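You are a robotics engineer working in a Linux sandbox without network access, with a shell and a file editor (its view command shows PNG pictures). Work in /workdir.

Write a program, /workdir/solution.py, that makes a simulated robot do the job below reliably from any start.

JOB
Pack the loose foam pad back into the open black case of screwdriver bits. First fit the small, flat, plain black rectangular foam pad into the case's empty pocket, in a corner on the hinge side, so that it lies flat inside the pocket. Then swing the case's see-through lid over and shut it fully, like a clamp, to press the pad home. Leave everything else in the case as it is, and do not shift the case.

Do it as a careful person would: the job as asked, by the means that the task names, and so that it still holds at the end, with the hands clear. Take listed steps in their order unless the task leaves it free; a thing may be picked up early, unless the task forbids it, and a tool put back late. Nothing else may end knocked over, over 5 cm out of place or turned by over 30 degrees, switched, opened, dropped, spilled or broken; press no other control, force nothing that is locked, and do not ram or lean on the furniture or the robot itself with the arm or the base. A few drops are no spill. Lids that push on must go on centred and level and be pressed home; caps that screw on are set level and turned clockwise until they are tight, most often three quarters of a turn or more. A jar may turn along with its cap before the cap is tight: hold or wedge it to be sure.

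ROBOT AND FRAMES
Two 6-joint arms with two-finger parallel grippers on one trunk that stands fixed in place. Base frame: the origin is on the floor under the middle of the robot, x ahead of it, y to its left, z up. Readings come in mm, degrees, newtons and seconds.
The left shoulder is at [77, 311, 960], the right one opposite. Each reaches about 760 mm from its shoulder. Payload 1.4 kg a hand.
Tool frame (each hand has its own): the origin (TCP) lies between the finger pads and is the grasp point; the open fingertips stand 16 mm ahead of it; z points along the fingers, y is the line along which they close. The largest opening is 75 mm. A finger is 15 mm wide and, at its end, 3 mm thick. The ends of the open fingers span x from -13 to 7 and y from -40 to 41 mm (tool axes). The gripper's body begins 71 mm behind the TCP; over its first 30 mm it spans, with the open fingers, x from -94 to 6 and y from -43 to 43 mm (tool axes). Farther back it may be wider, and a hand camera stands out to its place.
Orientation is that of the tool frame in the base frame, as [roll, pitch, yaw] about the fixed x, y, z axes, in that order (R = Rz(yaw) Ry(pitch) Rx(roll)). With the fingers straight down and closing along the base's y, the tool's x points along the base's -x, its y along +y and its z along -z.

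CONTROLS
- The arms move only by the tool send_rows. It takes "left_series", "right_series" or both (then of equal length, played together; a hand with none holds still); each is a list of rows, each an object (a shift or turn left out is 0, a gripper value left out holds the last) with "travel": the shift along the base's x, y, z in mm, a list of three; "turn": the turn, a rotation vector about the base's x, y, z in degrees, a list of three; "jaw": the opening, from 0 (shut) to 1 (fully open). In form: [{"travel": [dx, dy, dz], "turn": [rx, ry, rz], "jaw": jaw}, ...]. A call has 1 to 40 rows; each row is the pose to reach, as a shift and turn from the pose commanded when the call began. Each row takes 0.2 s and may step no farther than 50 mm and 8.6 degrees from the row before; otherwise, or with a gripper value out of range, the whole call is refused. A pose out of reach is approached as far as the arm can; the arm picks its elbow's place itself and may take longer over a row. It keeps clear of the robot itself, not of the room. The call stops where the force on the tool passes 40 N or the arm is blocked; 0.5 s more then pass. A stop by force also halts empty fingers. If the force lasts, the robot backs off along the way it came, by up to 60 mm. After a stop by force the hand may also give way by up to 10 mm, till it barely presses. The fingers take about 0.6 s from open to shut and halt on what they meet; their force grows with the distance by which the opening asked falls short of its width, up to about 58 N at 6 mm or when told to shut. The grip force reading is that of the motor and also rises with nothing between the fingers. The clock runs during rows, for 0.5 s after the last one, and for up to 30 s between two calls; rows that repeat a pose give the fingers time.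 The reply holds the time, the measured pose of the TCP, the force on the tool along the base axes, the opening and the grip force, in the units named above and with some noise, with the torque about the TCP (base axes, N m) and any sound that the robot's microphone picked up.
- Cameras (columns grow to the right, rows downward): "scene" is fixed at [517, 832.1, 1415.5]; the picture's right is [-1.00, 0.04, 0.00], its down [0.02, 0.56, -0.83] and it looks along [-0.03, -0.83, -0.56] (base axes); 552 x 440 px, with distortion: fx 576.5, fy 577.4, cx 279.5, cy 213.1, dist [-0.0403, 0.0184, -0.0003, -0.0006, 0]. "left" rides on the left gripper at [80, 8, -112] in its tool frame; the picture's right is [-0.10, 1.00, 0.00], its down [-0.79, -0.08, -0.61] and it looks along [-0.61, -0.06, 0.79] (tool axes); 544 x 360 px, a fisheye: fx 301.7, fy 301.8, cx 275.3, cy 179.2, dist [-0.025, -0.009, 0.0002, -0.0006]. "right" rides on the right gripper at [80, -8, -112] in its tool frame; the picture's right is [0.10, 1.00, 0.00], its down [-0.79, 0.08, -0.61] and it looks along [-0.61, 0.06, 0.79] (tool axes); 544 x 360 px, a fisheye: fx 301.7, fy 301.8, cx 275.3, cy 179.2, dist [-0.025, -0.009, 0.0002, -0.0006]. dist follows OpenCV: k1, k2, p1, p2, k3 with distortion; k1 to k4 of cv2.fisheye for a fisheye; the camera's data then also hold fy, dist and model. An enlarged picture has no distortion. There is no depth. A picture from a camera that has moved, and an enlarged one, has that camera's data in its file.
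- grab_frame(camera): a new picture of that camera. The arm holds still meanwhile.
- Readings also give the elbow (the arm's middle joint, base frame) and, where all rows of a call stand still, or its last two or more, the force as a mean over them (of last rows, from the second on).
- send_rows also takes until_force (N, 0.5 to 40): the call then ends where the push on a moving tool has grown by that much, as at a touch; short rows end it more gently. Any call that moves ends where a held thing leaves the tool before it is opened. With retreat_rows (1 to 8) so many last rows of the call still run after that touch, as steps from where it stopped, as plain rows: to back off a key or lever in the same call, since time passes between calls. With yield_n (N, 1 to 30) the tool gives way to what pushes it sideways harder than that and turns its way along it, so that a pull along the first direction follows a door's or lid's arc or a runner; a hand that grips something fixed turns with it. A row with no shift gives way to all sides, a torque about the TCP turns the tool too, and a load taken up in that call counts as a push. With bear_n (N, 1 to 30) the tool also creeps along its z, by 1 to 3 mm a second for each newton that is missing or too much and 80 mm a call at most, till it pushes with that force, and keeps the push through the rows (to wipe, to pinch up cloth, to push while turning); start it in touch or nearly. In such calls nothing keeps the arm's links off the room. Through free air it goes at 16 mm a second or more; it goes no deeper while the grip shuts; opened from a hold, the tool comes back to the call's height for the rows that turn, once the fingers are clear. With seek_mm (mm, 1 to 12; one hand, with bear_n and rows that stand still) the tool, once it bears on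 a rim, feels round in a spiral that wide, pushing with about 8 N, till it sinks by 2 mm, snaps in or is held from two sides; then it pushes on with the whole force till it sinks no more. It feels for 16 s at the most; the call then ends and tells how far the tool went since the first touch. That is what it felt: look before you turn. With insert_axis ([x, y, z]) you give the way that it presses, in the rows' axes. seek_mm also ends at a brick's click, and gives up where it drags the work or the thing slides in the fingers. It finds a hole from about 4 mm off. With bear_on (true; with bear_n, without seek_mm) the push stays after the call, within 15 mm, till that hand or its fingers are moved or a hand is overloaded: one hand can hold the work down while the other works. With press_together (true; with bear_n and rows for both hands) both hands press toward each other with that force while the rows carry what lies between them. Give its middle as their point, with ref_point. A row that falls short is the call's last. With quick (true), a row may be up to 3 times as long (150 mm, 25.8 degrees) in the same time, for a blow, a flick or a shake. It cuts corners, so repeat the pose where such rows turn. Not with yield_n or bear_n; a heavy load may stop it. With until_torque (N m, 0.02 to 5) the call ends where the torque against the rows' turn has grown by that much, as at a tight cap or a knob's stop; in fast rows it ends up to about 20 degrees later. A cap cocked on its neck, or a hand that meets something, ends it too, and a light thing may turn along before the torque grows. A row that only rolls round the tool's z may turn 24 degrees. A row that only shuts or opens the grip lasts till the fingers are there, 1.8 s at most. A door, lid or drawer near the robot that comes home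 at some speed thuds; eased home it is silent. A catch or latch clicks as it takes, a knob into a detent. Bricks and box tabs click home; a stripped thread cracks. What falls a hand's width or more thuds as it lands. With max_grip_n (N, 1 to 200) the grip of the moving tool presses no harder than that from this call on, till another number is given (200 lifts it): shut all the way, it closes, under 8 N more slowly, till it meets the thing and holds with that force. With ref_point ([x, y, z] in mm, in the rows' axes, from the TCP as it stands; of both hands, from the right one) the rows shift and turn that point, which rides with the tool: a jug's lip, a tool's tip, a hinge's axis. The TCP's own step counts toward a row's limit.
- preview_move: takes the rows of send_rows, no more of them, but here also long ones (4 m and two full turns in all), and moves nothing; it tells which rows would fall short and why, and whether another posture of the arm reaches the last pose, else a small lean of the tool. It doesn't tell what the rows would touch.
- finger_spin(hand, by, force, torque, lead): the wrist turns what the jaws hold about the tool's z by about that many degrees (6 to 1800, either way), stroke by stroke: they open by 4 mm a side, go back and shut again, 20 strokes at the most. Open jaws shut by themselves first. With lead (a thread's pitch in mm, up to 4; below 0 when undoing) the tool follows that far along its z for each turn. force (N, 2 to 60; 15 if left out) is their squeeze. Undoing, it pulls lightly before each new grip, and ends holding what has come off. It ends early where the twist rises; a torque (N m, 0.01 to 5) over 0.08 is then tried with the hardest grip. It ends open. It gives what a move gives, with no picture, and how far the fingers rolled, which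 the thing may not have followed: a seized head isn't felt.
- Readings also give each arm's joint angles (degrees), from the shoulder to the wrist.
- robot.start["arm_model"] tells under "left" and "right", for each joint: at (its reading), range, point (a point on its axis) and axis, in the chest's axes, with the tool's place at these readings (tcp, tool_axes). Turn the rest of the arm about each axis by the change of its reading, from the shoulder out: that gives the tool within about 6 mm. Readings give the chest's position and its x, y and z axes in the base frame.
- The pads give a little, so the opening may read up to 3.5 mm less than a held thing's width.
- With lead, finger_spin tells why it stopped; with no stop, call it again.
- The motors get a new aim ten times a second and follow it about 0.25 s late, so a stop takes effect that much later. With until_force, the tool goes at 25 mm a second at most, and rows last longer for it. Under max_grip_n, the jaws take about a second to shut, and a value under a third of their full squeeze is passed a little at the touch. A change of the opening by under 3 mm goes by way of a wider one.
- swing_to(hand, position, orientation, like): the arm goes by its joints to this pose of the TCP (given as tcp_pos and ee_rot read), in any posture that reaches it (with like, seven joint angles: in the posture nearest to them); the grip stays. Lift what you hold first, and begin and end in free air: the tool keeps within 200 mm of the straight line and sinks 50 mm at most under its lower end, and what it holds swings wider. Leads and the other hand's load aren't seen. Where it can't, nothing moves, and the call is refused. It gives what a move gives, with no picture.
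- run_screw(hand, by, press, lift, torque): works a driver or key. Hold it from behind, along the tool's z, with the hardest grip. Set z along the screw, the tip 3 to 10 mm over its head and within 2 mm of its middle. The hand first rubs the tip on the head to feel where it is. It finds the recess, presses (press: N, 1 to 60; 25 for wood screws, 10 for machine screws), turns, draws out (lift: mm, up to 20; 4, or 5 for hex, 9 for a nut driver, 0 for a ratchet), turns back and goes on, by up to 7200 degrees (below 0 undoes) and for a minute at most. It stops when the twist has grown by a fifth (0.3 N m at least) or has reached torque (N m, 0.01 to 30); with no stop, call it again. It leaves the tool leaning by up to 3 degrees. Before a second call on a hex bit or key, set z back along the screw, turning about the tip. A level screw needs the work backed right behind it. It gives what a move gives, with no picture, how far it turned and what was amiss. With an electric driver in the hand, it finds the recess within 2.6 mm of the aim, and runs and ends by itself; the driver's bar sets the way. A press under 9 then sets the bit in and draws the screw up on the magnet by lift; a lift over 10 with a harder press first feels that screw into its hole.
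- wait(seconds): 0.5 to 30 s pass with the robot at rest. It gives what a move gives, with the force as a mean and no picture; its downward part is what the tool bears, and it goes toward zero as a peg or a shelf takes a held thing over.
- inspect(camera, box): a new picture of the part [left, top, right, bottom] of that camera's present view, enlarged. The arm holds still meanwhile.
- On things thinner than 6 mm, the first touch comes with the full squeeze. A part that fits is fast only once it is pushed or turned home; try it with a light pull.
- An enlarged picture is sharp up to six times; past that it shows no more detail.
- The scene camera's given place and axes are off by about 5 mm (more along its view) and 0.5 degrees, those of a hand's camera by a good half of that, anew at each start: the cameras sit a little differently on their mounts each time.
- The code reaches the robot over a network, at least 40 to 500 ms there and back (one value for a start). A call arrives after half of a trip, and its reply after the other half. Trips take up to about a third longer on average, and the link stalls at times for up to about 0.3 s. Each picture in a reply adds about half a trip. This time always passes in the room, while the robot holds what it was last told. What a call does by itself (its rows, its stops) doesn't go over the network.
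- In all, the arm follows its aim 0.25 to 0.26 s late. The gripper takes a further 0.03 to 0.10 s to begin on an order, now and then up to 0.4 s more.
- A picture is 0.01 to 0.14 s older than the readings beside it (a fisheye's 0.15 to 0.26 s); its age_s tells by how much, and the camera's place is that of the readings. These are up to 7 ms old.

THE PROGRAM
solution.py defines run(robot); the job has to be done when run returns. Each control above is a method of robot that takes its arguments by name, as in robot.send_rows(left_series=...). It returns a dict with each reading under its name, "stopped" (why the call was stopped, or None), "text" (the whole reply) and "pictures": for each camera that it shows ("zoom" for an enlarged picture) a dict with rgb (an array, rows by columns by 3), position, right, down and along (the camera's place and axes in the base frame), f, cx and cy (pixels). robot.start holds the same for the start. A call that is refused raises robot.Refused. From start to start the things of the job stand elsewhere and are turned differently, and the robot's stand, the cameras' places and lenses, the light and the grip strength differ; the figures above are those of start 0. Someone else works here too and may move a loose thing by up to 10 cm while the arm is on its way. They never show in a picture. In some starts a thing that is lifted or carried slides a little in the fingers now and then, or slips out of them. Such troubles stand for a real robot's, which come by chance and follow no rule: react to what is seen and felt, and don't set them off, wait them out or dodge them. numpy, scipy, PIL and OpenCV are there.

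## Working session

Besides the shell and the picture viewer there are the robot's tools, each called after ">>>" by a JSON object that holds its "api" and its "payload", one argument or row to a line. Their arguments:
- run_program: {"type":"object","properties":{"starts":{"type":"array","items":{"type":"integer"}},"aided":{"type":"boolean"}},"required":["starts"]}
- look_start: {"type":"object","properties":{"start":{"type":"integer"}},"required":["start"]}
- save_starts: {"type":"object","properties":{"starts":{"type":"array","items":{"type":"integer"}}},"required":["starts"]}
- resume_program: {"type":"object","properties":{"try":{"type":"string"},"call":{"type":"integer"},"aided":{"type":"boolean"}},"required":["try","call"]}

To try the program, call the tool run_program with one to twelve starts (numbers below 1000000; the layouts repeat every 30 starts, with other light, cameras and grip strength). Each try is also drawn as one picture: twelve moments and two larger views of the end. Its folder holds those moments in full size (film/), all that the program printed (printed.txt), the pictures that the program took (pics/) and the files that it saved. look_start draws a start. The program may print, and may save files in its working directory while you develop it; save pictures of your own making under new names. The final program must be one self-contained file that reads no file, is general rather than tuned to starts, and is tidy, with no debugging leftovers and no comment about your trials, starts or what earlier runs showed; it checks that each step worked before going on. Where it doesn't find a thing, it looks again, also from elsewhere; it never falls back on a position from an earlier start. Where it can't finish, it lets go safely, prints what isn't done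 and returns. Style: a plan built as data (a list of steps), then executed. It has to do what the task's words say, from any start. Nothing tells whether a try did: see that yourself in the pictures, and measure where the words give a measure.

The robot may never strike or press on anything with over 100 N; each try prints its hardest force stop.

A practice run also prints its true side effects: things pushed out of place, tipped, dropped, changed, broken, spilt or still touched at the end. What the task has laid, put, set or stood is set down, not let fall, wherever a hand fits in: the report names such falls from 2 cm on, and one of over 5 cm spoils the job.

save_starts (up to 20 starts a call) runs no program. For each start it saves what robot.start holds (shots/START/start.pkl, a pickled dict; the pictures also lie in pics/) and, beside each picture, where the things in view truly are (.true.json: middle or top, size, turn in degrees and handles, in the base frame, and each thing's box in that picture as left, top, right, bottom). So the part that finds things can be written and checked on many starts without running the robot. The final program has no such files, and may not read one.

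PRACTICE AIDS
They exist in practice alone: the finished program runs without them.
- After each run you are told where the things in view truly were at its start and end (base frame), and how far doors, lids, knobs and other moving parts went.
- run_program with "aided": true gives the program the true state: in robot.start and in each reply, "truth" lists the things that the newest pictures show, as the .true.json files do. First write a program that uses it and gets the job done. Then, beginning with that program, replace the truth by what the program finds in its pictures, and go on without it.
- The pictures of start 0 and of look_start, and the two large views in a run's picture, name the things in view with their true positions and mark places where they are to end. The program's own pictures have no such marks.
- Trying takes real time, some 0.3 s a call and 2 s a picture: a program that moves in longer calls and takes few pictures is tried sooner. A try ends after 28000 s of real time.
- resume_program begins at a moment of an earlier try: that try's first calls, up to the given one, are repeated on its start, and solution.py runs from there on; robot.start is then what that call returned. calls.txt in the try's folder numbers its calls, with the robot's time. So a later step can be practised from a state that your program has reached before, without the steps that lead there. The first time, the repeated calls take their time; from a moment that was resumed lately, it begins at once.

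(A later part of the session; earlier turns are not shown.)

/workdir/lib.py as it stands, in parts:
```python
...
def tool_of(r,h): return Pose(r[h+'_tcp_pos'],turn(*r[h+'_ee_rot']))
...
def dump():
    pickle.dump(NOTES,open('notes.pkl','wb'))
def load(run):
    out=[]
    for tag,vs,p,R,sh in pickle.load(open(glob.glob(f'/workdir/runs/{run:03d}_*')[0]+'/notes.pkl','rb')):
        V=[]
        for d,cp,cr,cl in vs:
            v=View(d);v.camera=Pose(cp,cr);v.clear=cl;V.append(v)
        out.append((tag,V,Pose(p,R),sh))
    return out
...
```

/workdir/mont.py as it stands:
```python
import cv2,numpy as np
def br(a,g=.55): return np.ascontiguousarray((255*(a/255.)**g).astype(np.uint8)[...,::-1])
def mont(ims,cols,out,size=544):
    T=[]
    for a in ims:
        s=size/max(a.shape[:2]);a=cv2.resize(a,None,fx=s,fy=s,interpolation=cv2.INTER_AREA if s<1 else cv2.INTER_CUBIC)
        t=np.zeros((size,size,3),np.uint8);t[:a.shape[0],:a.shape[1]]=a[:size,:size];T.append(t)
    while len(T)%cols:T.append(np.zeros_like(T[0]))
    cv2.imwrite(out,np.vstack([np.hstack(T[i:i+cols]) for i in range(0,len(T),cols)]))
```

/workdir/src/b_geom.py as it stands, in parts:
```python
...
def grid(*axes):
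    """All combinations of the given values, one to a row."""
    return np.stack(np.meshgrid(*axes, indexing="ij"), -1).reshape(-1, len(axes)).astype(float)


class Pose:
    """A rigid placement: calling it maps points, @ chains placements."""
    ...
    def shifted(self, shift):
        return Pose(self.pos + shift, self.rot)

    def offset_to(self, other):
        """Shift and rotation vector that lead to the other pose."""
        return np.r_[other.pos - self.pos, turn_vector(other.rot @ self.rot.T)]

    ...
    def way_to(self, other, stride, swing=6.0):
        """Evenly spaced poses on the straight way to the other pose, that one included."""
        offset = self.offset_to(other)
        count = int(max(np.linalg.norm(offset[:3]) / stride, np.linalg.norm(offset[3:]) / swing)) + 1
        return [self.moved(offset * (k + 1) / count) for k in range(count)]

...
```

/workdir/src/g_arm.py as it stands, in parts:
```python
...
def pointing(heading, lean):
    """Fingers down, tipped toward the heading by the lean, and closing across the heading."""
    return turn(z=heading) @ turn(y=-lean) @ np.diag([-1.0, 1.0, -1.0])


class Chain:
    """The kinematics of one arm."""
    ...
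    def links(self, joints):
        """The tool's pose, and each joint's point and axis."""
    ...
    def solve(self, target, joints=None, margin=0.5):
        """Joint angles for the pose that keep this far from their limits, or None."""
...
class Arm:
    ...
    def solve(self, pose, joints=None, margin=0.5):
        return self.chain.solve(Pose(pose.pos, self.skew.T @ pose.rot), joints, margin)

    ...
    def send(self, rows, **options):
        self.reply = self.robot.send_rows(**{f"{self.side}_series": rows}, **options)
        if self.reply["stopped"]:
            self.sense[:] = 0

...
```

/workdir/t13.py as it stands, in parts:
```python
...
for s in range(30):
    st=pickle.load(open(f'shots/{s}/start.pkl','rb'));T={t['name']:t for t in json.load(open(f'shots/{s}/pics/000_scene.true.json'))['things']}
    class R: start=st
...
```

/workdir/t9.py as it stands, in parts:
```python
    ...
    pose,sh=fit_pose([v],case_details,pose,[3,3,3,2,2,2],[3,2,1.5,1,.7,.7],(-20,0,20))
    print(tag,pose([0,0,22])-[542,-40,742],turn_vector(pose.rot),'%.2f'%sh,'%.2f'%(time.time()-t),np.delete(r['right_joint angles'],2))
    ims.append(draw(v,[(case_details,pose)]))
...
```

View /workdir/pics/a.png

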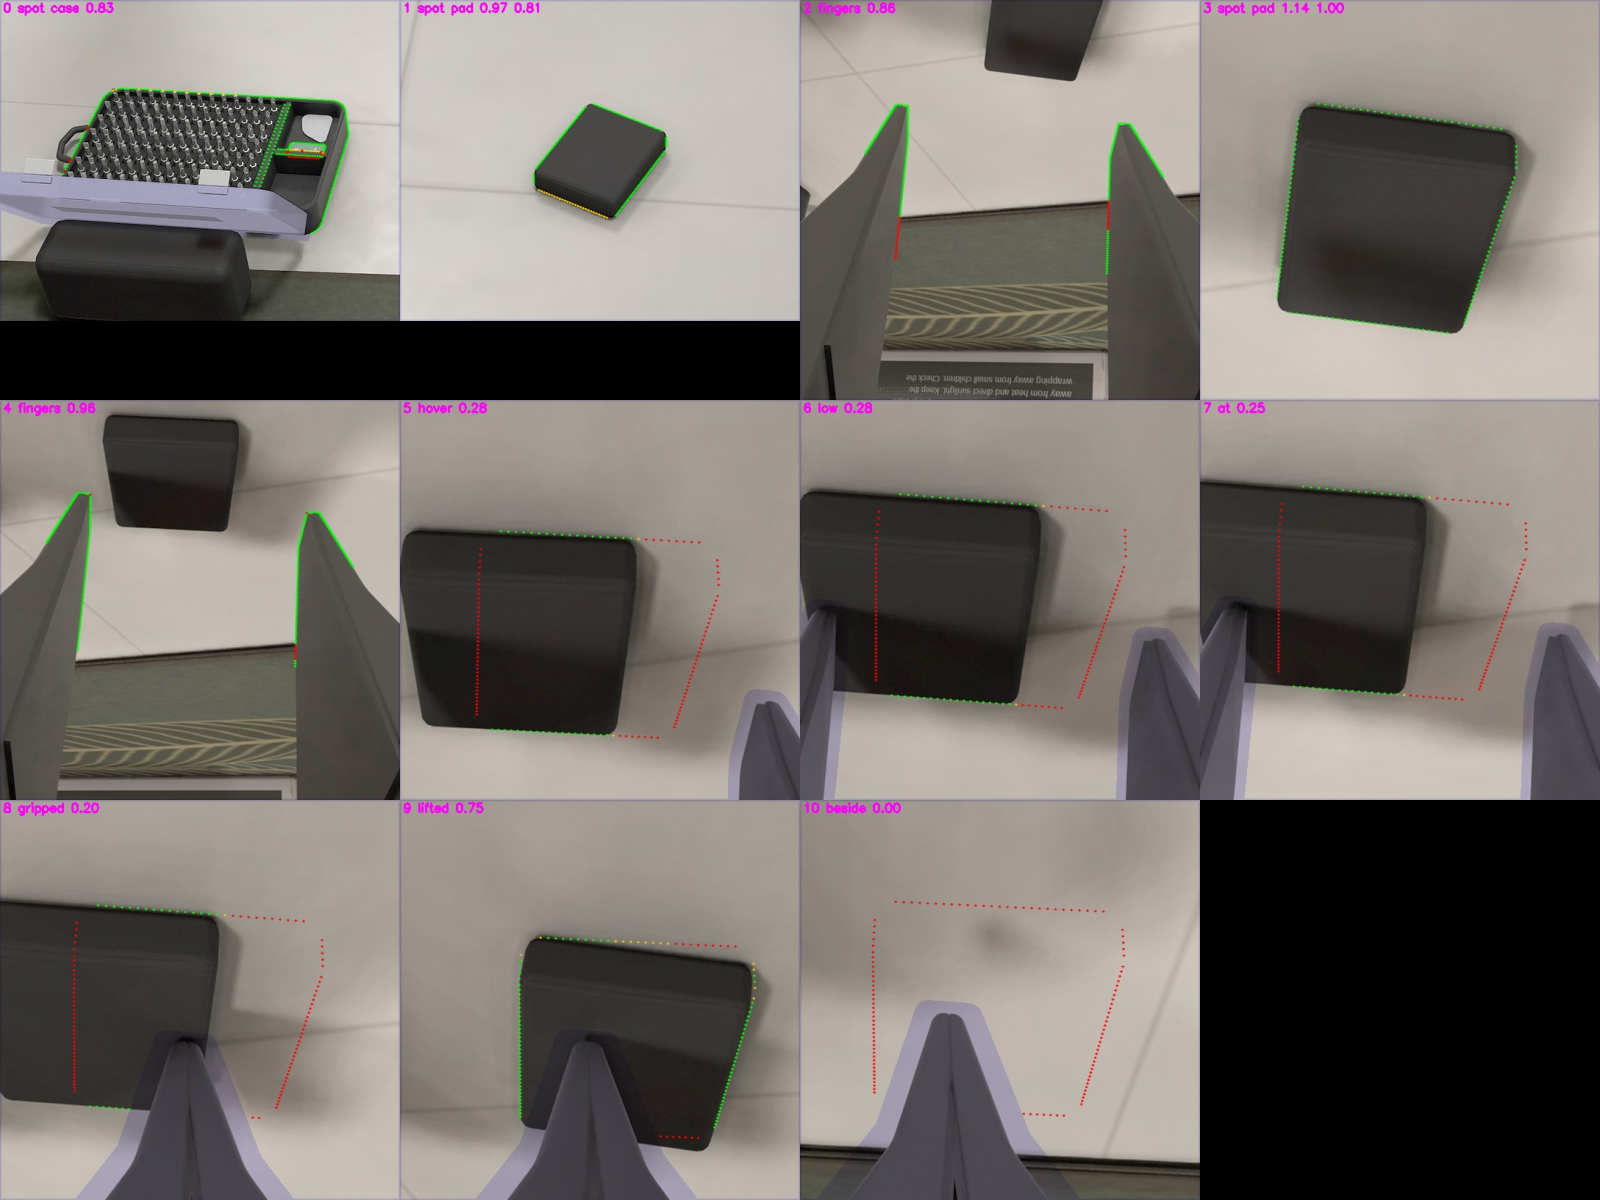

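```bash
cd /workdir && cp solution.py exp_grasp.py && cat > solution.py <<'E'
import sys;sys.path.insert(0,'/workdir')
from lib import *
def run(robot):
    A=Arm(robot,'right');cmd=[A.pose];log=[]
    rng=np.random.default_rng(1)
    def go(T,tag,stride=25):
        ps=cmd[0].way_to(T,stride);ps+=ps[-1:]
        A.send([dict(travel=list(cmd[0].offset_to(p)[:3]),turn=list(cmd[0].offset_to(p)[3:])) for p in ps]);cmd[0]=T
        log.append((tag,T.pos,T.rot,{k:v for k,v in A.reply.items() if k.startswith('right') or k=='t'}))
    for name,T0 in(('far',Pose([440,95,810],pointing(-24,26))),('near',Pose([420,-120,810],pointing(0,22)))):
        go(T0,name);q0=A.solve(T0)
        for j in (0,1,2,3,4,5):
            amp=1.5 if j==1 else 1
            for k in (2,0,-2,-1,0,1,2,1,0):
                q=q0.copy();q[j]+=k*amp*.6
                go(A.chain.links(q)[0],(name,j))
    pickle.dump(log,open('log.pkl','wb'))
E
echo
```

```text
(no output)
```

>>> {"api": "run_program", "payload": {
  "starts": [8,26],
  "aided": true
}}

```text
start 8: the program ran to its end; ended at 131 s after 110 calls; force stops 0; side effects: none; picture: runs/013_start8/film.png
truly, at the start (base frame, mm): foam pad middle [457.0, 83.0, 724.0], turned -114.0 degrees; bit case pocket top [542.0, -90.0, 723.0], turned -90.0 degrees; bit case lid middle [607.0, -150.0, 778.0], turned to 123.8 degrees (shut 0.0, open 180.0); blue brush middle [370.0, 513.0, 723.0], turned -82.0 degrees; plastic spudger middle [410.0, 510.0, 722.0], turned -94.0 degrees; alcohol pad middle [490.0, 500.0, 734.0], turned -90.0 degrees; small opening pick middle [490.0, -89.0, 733.0], turned -90.0 degrees; bit magnetiser middle [497.0, -90.0, 727.0], turned -90.0 degrees; bit case middle [521.0, -160.0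, 731.0], turned -90.0 degrees; microfibre cloth middle [424.0, 698.0, 721.0]; power adapter middle [625.0, -150.0, 749.0], turned 0.0 degrees
truly, at the end (base frame, mm): foam pad middle [457.0, 83.0, 724.0], turned -114.0 degrees; bit case pocket top [542.0, -90.0, 723.0], turned -90.0 degrees; bit case lid middle [607.0, -150.0, 778.0], turned to 123.8 degrees (shut 0.0, open 180.0); cross bit middle [483.0, -125.0, 737.0], turned -90.0 degrees; cross bit middle [483.0, -133.0, 737.0], turned -90.0 degrees; cross bit middle [483.0, -117.0, 737.0], turned -90.0 degrees; star bit middle [483.0, -141.0, 737.0], turned -90.0 degrees; star bit middle [483.0, -149.0, 737.0], turned -90.0 degrees; star bit middle [483.0, -157.0, 737.0], turned -90.0 degrees; hex bit middle [483.0, -165.0, 737.0], turned -90.0 degrees; hex bit middle [483.0, -173.0, 737.0], turned -90.0 degrees; small opening pick middle [490.0, -89.0, 733.0], turned -90.0 degrees; hex bit middle [495.0, -165.0, 737.0], turned -90.0 degrees; hex bit middle [495.0, -173.0, 737.0], turned -90.0 degrees; square bit middle [483.0, -189.0, 737.0], turned -90.0 degrees; bit magnetiser middle [497.0, -90.0, 727.0], turned -90.0 degrees
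truly, parts that move: bit case lid turns from 0 (shut) to 180 (open) degrees: 123.8 at the start, 123.8 to 123.8 on the way, 123.8 at the end

start 26: the program ran to its end; ended at 121 s after 110 calls; force stops 0; side effects: none; picture: runs/013_start26/film.png
truly, at the start (base frame, mm): foam pad middle [500.0, 116.0, 724.0], turned 173.0 degrees; bit case pocket top [492.0, -90.0, 723.0], turned -90.0 degrees; bit case lid middle [557.0, -150.0, 778.0], turned to 123.8 degrees (shut 0.0, open 180.0); plastic spudger middle [360.0, 510.0, 722.0], turned -94.0 degrees; alcohol pad middle [440.0, 500.0, 734.0], turned -90.0 degrees; blue brush middle [320.0, 513.0, 723.0], turned -82.0 degrees; bit case middle [471.0, -160.0, 731.0], turned -90.0 degrees; small opening pick middle [440.0, -89.0, 733.0], turned -90.0 degrees; bit magnetiser middle [447.0, -90.0, 727.0], turned -90.0 degrees; microfibre cloth middle [374.0, 698.0, 721.0]; power adapter middle [575.0, -150.0, 749.0], turned 0.0 degrees; star pillow middle [613.0, 745.0, 755.0]; dropper cap middle [743.0, 288.0, 789.0], turned 0.0 degrees
truly, at the end (base frame, mm): foam pad middle [500.0, 116.0, 724.0], turned 173.0 degrees; bit case pocket top [492.0, -90.0, 723.0], turned -90.0 degrees; bit case lid middle [557.0, -150.0, 778.0], turned to 123.8 degrees (shut 0.0, open 180.0); cross bit middle [433.0, -125.0, 737.0], turned -90.0 degrees; cross bit middle [433.0, -117.0, 737.0], turned -90.0 degrees; cross bit middle [433.0, -133.0, 737.0], turned -90.0 degrees; star bit middle [433.0, -141.0, 737.0], turned -90.0 degrees; cross bit middle [445.0, -125.0, 737.0], turned -90.0 degrees; cross bit middle [445.0, -117.0, 737.0], turned -90.0 degrees; cross bit middle [445.0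, -133.0, 737.0], turned -90.0 degrees; star bit middle [433.0, -149.0, 737.0], turned -90.0 degrees; star bit middle [445.0, -141.0, 737.0], turned -90.0 degrees; star bit middle [433.0, -157.0, 737.0], turned -90.0 degrees; star bit middle [445.0, -149.0, 737.0], turned -90.0 degrees; cross bit middle [458.0, -125.0, 737.0], turned -90.0 degrees; cross bit middle [458.0, -117.0, 737.0], turned -90.0 degrees
truly, parts that move: bit case lid turns from 0 (shut) to 180 (open) degrees: 123.8 at the start, 123.8 to 123.8 on the way, 123.8 at the end
```

```bash
cd /workdir && cat > t14.py <<'E'
from lib import *
import matplotlib;matplotlib.use('Agg');import matplotlib.pyplot as plt
fig,ax=plt.subplots(6,2,figsize=(18,14))
for c,s in enumerate((8,26)):
    st=pickle.load(open(f'shots/{s}/start.pkl','rb'));ch=Chain(st,'right')
    log=pickle.load(open(f'runs/013_start{s}/log.pkl','rb'))
    QC=[];QR=[];q=None
    for tag,p,R,r in log:
        qr=np.array(r['right_joint angles'])[ch.used];QC.append(ch.solve(Pose(p,R),qr));QR.append(ch.solve(tool_of(r,'right'),qr))
    QC,QR=np.array(QC),np.array(QR)
    base=np.vstack([np.tile(QC[0],(55,1)),np.tile(QC[55],(55,1))])
    for j in range(6):
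        ax[j,c].plot((QC-base)[:,j],'.-');ax[j,c].plot((QR-base)[:,j],'.-');ax[j,c].grid();ax[j,c].set_ylabel('J%d'%(j+1))
    print(QC[0],QC[55])
plt.tight_layout();plt.savefig('pics/a.png',dpi=90)
E
python t14.py
```

```text
Traceback (most recent call last):
  File "/workdir/t14.py", line 2, in <module>
    import matplotlib;matplotlib.use('Agg');import matplotlib.pyplot as plt
    ^^^^^^^^^^^^^^^^^
ModuleNotFoundError: No module named 'matplotlib'
```

View /workdir/pics/a.png

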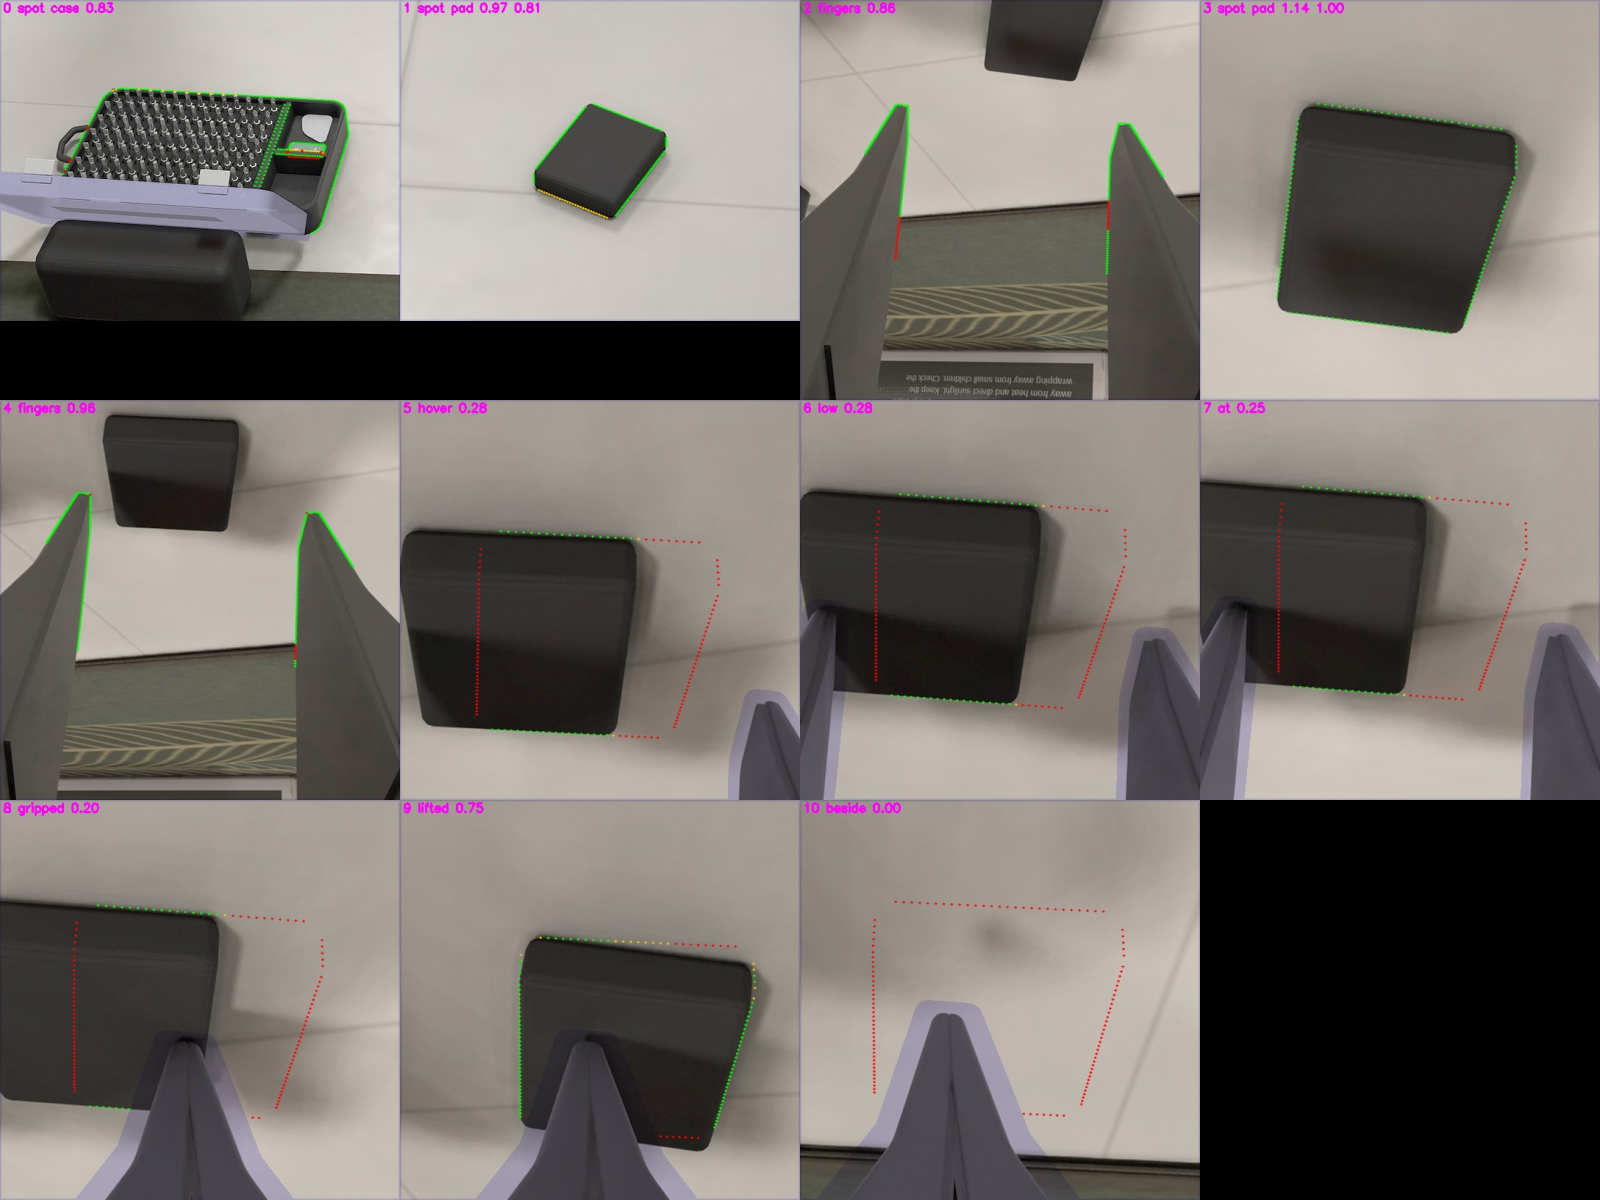

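```bash
cd /workdir && cat >> mont.py <<'E'
def plot(series,w=800,h=210,title='',step=None):
    a=np.full((h,w,3),255,np.uint8);lo=min(np.nanmin(s) for s in series);hi=max(np.nanmax(s) for s in series);pad=(hi-lo)*.05+1e-9;lo-=pad;hi+=pad
    step=step or 10**np.floor(np.log10((hi-lo)/2))
    for y in np.arange(np.ceil(lo/step),hi/step)*step:
        v=int((hi-y)/(hi-lo)*h);cv2.line(a,(0,v),(w,v),(220,220,220));cv2.putText(a,'%g'%round(y,3),(0,v),0,.35,(0,0,0))
    for s,c in zip(series,[(200,80,0),(0,0,230),(0,150,0),(150,0,150)]):
        P=np.c_[np.linspace(25,w-5,len(s)),(hi-np.array(s))/(hi-lo)*h].astype(np.int32);cv2.polylines(a,[P],False,c,1,cv2.LINE_AA)
        for p in P: cv2.circle(a,tuple(map(int,p)),2,c,-1)
    cv2.putText(a,title,(30,12),0,.45,(0,0,0));cv2.rectangle(a,(0,0),(w-1,h-1),(0,0,0));return a
E
cat > t14.py <<'E'
from lib import *
cols=[]
for c,s in enumerate((8,26)):
    st=pickle.load(open(f'shots/{s}/start.pkl','rb'));ch=Chain(st,'right')
    log=pickle.load(open(f'runs/013_start{s}/log.pkl','rb'))
    QC=[];QR=[];q=None
    for tag,p,R,r in log:
        qr=np.array(r['right_joint angles'])[ch.used];QC.append(ch.solve(Pose(p,R),qr));QR.append(ch.solve(tool_of(r,'right'),qr))
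    QC,QR=np.array(QC),np.array(QR)
    base=np.vstack([np.tile(QC[0],(55,1)),np.tile(QC[55],(55,1))])
    cols.append(np.vstack([plot([(QC-base)[:,j],(QR-base)[:,j]],title='J%d'%(j+1),step=.5) for j in range(6)]))
    print(QC[0],QC[55])
cv2.imwrite('pics/a.png',np.hstack(cols))
E
python t14.py
```

```text
Traceback (most recent call last):
  File "/workdir/t14.py", line 9, in <module>
    QC,QR=np.array(QC),np.array(QR)
                       ~~~~~~~~^^^^
ValueError: setting an array element with a sequence. The requested array has an inhomogeneous shape after 1 dimensions. The detected shape was (110,) + inhomogeneous part.
```

View /workdir/pics/a.png

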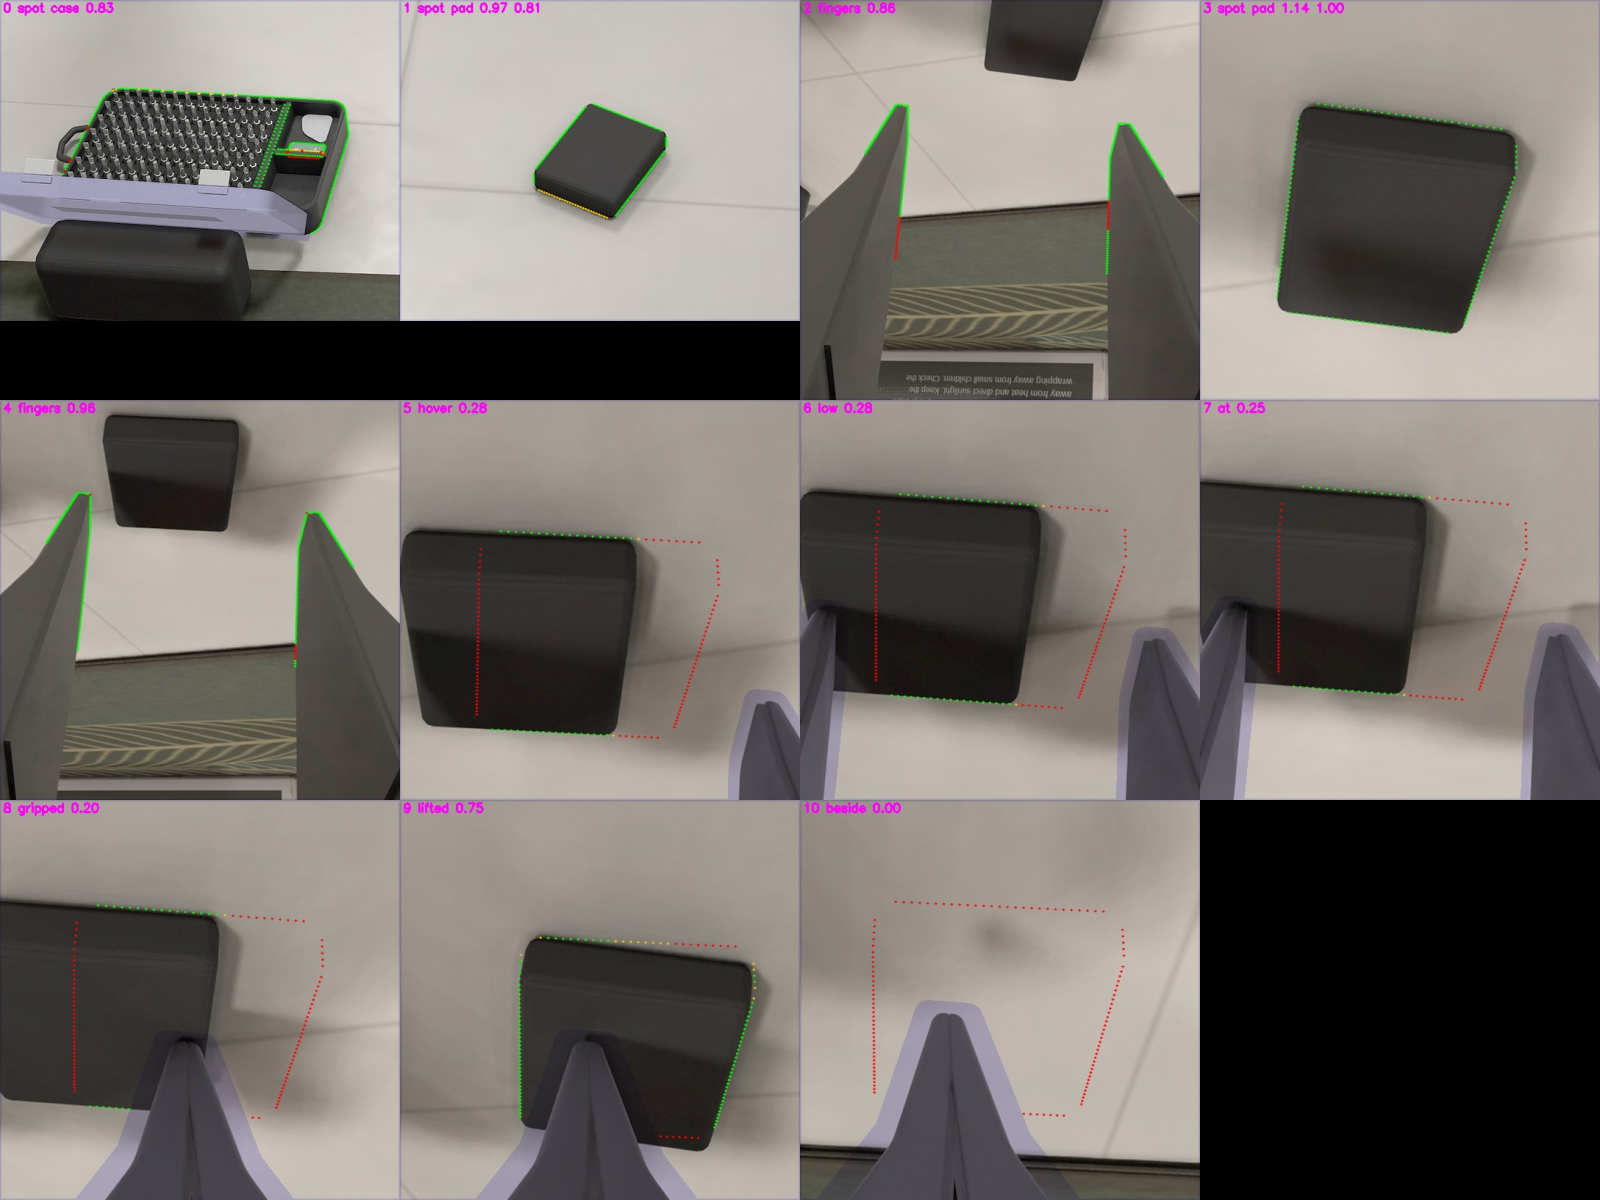

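```bash
cd /workdir && cat > t15.py <<'E'
from lib import *
for c,s in enumerate((8,26)):
    st=pickle.load(open(f'shots/{s}/start.pkl','rb'));ch=Chain(st,'right')
    log=pickle.load(open(f'runs/013_start{s}/log.pkl','rb'))
    for k,(tag,p,R,r) in enumerate(log):
        qr=np.array(r['right_joint angles'])[ch.used];a=ch.solve(Pose(p,R),qr);b=ch.solve(tool_of(r,'right'),qr)
        if a is None or b is None or k%27==0: print(s,k,tag,qr,a,b,ch.links(qr)[0].offset_to(tool_of(r,'right')))
E
python t15.py | head -30
```

```text
8 0 far [ 49.3  74.7  22.5  74.1 114.6  71.6] [ 49.44  77.54  18.21  76.33 114.85  71.69] [ 49.26  75.02  21.88  74.45 114.63  71.58] [ 0.36 -0.3  -0.14 -0.06  0.01 -0.03]
8 11 ('far', 1) [ 49.6  79.2  16.5  77.5 114.7  71.8] [ 49.44  77.6   18.08  76.4  114.85  71.69] None [ 0.47  0.06  0.29 -0.03 -0.05  0.04]
8 20 ('far', 2) [ 49.6  78.6  15.5  77.9 114.8  71.7] [ 49.44  77.61  18.08  76.4  114.85  71.69] None [ 0.14 -0.41 -0.41 -0.1   0.02 -0.06]
8 27 ('far', 2) [ 49.6  76.1  21.5  74.7 114.8  71.7] [ 49.44  77.5   18.29  76.29 114.85  71.69] [ 49.55  76.7   20.35  75.34 114.84  71.74] [ 0.42 -0.33 -0.29 -0.08  0.02 -0.09]
8 54 ('far', 5) [ 49.5  77.1  19.   76.  115.   71.8] [ 49.44  77.48  18.34  76.26 114.85  71.69] [ 49.47  78.05  17.03  77.03 114.96  71.81] [ 0.34  0.1   0.16  0.03  0.03 -0.04]
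8 81 ('near', 2) [ 28.1  29.7 108.9  23.1 100.1  26.2] [ 28.    29.22 108.87  22.87 100.13  26.24] [ 28.11  29.73 108.79  23.17 100.08  26.29] [ 0.24  0.34  0.19  0.05  0.   -0.07]
8 108 ('near', 5) [ 28.1  29.5 108.4  22.8 100.4  26.8] [ 28.    29.22 108.27  22.87 100.13  26.84] [ 28.07  29.54 108.38  22.8  100.38  26.74] [ 0.1  -0.17 -0.16 -0.01  0.02  0.03]
26 0 far [ 49.4  76.9  18.5  76.2 114.4  71.5] [ 49.47  76.97  19.36  75.76 114.84  71.72] [ 49.39  77.27  17.59  76.77 114.39  71.64] [ 0.02  0.01  0.66  0.04  0.   -0.13]
26 27 ('far', 2) [ 49.5  76.8  19.   75.9 114.8  71.6] [ 49.47  76.95  19.4   75.74 114.85  71.72] [ 49.55  76.34  19.9   75.45 114.83  71.63] [-0.41  0.18  0.17  0.01 -0.04  0.03]
26 54 ('far', 5) [ 49.5  77.9  16.6  77.2 114.7  72. ] [ 49.47  76.99  19.33  75.78 114.84  71.72] [ 49.46  77.69  16.99  77.01 114.73  71.99] [ 0.32 -0.39  0.12 -0.01 -0.03 -0.04]
26 81 ('near', 2) [ 28.   29.7 109.1  23.  100.1  26.3] [ 28.01  29.15 108.98  22.84 100.13  26.25] [ 28.07  29.7  109.1   23.05 100.13  26.37] [-0.33  0.34  0.01 -0.02  0.02 -0.01]
26 108 ('near', 5) [ 28.   29.6 108.3  22.9 100.1  26.9] [ 28.01  29.15 108.38  22.84 100.13  26.85] [ 28.01  29.56 108.34  22.89 100.06  26.88] [-0.18  0.13  0.12  0.04  0.01  0.04]
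```

```bash
cd /workdir && sed -i 's/QC.append(ch.solve(Pose(p,R),qr));QR.append(ch.solve(tool_of(r,.right.),qr))/QC.append(ch.solve(Pose(p,R),QC[-1] if len(QC)%55 else qr));QR.append(qr)/' t14.py && python t14.py && echo done
```

```text
[ 49.44  77.54  18.21  76.33 114.85  71.69] [ 28.    29.22 108.27  22.87 100.13  26.24]
[ 49.47  76.97  19.36  75.76 114.84  71.72] [ 28.01  29.15 108.38  22.84 100.13  26.25]
done
```

View /workdir/pics/a.png

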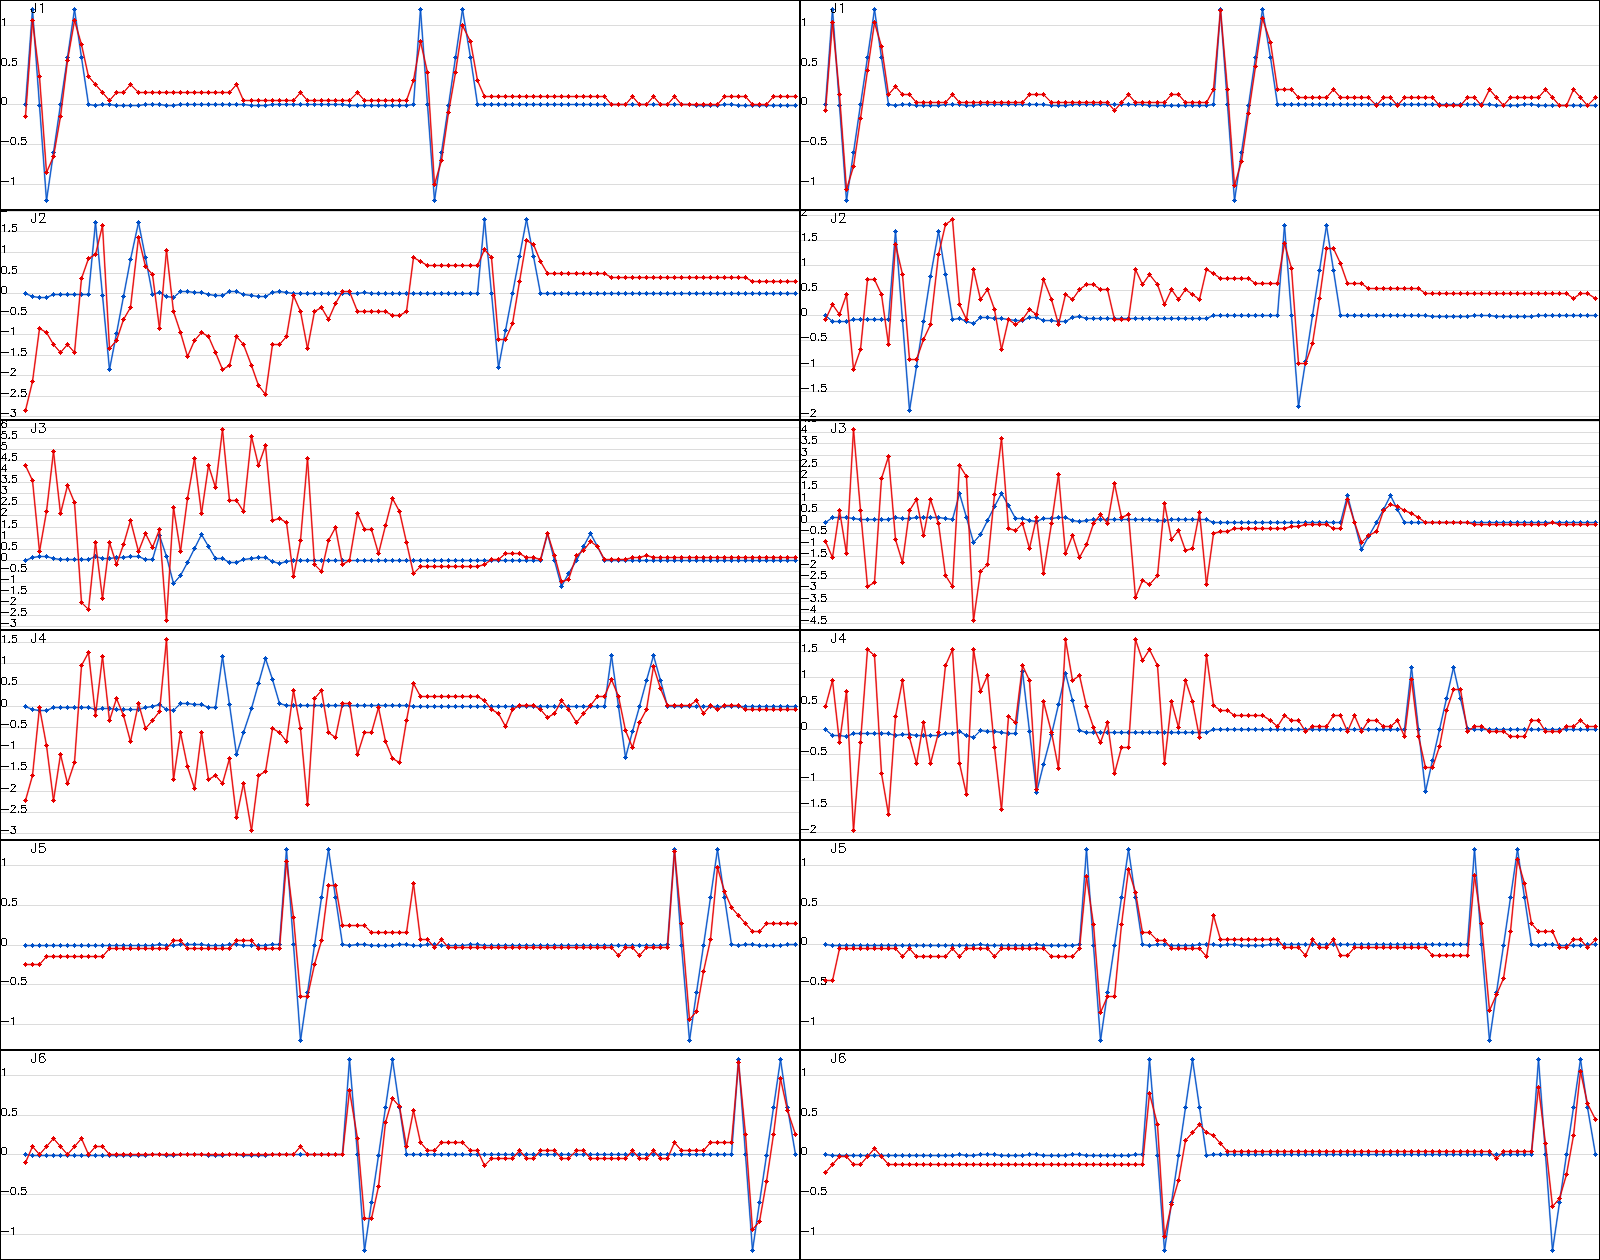

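```bash
cd /workdir && cat > solution.py <<'E'
import sys;sys.path.insert(0,'/workdir')
from lib import *
def run(robot):
    A=Arm(robot,'right');cmd=[A.pose];log=[]
    def go(T,tag,stride=25):
        ps=cmd[0].way_to(T,stride);ps+=ps[-1:]
        A.send([dict(travel=list(cmd[0].offset_to(p)[:3]),turn=list(cmd[0].offset_to(p)[3:])) for p in ps]);cmd[0]=T
        log.append((tag,T.pos,T.rot,{k:v for k,v in A.reply.items() if k.startswith('right') or k=='t'}))
    for j3 in (30,40,50,62,78):
        for x in np.arange(650,300,-1.):
            T0=Pose([x,50,800],pointing(0,30));q=A.solve(T0)
            if q is not None and q[2]>j3: break
        go(T0.shifted([0,0,40]),(j3,'up'))
        for k in range(16): go(T0.shifted([0,0,14-2*k]),(j3,'down'))
    pickle.dump(log,open('log.pkl','wb'))
E
cat > t14.py <<'E'
from lib import *
d=glob.glob('runs/%03d_*'%int(sys.argv[1]))[0];s=int(d.split('start')[1])
st=pickle.load(open(f'shots/{s%30}/start.pkl','rb'));ch=Chain(st,'right')
log=[e for e in pickle.load(open(d+'/log.pkl','rb')) if e[0][1]!='up']
QC=[];QR=[];E=[]
for tag,p,R,r in log:
    qr=np.array(r['right_joint angles'])[ch.used];QC.append(ch.solve(Pose(p,R),qr));QR.append(qr);E.append(Pose(p,R).offset_to(tool_of(r,'right')))
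QC,QR,E=np.array(QC),np.array(QR),np.array(E)
cv2.imwrite('pics/a.png',np.hstack([np.vstack([plot([(QR-QC)[:,j]],title='J%d'%(j+1),step=.5,h=170) for j in range(6)]),np.vstack([plot([E[:,j]],title='xyzabc'[j],step=1 if j<3 else .5,h=170) for j in range(6)])]))
E
```

```text
(no output)
```

>>> {"api": "run_program", "payload": {
  "starts": [8]
}}

```text
start 8: the program ran to its end; ended at 111 s after 85 calls; force stops 0; side effects: none; picture: runs/014_start8/film.png
truly, at the start (base frame, mm): foam pad middle [457.0, 83.0, 724.0], turned -114.0 degrees; bit case pocket top [542.0, -90.0, 723.0], turned -90.0 degrees; bit case lid middle [607.0, -150.0, 778.0], turned to 123.8 degrees (shut 0.0, open 180.0); blue brush middle [370.0, 513.0, 723.0], turned -82.0 degrees; plastic spudger middle [410.0, 510.0, 722.0], turned -94.0 degrees; alcohol pad middle [490.0, 500.0, 734.0], turned -90.0 degrees; small opening pick middle [490.0, -89.0, 733.0], turned -90.0 degrees; bit magnetiser middle [497.0, -90.0, 727.0], turned -90.0 degrees; bit case middle [521.0, -160.0, 731.0], turned -90.0 degrees; microfibre cloth middle [424.0, 698.0, 721.0]; power adapter middle [625.0, -150.0, 749.0], turned 0.0 degrees
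truly, at the end (base frame, mm): foam pad middle [457.0, 83.0, 724.0], turned -114.0 degrees; bit case pocket top [542.0, -90.0, 723.0], turned -90.0 degrees; bit case lid middle [607.0, -150.0, 778.0], turned to 123.8 degrees (shut 0.0, open 180.0); small opening pick middle [490.0, -89.0, 733.0], turned -90.0 degrees; bit magnetiser middle [497.0, -90.0, 727.0], turned -90.0 degrees; cross bit middle [483.0, -117.0, 737.0], turned -90.0 degrees; cross bit middle [495.0, -117.0, 737.0], turned -90.0 degrees; cross bit middle [483.0, -125.0, 737.0], turned -90.0 degrees; cross bit middle [508.0, -117.0, 737.0], turned -90.0 degrees; cross bit middle [495.0, -125.0, 737.0], turned -90.0 degrees; cross bit middle [520.0, -117.0, 737.0], turned -90.0 degrees; cross bit middle [483.0, -133.0, 737.0], turned -90.0 degrees; cross bit middle [508.0, -125.0, 737.0], turned -90.0 degrees; cross bit middle [495.0, -133.0, 737.0], turned -90.0 degrees; cross bit middle [532.0, -117.0, 737.0], turned -90.0 degrees; star bit middle [483.0, -141.0, 737.0], turned -90.0 degrees
truly, parts that move: bit case lid turns from 0 (shut) to 180 (open) degrees: 123.8 at the start, 123.8 to 123.8 on the way, 123.8 at the end
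```

```bash
cd /workdir && python t14.py 14 && echo ok
```

```text
ok
```

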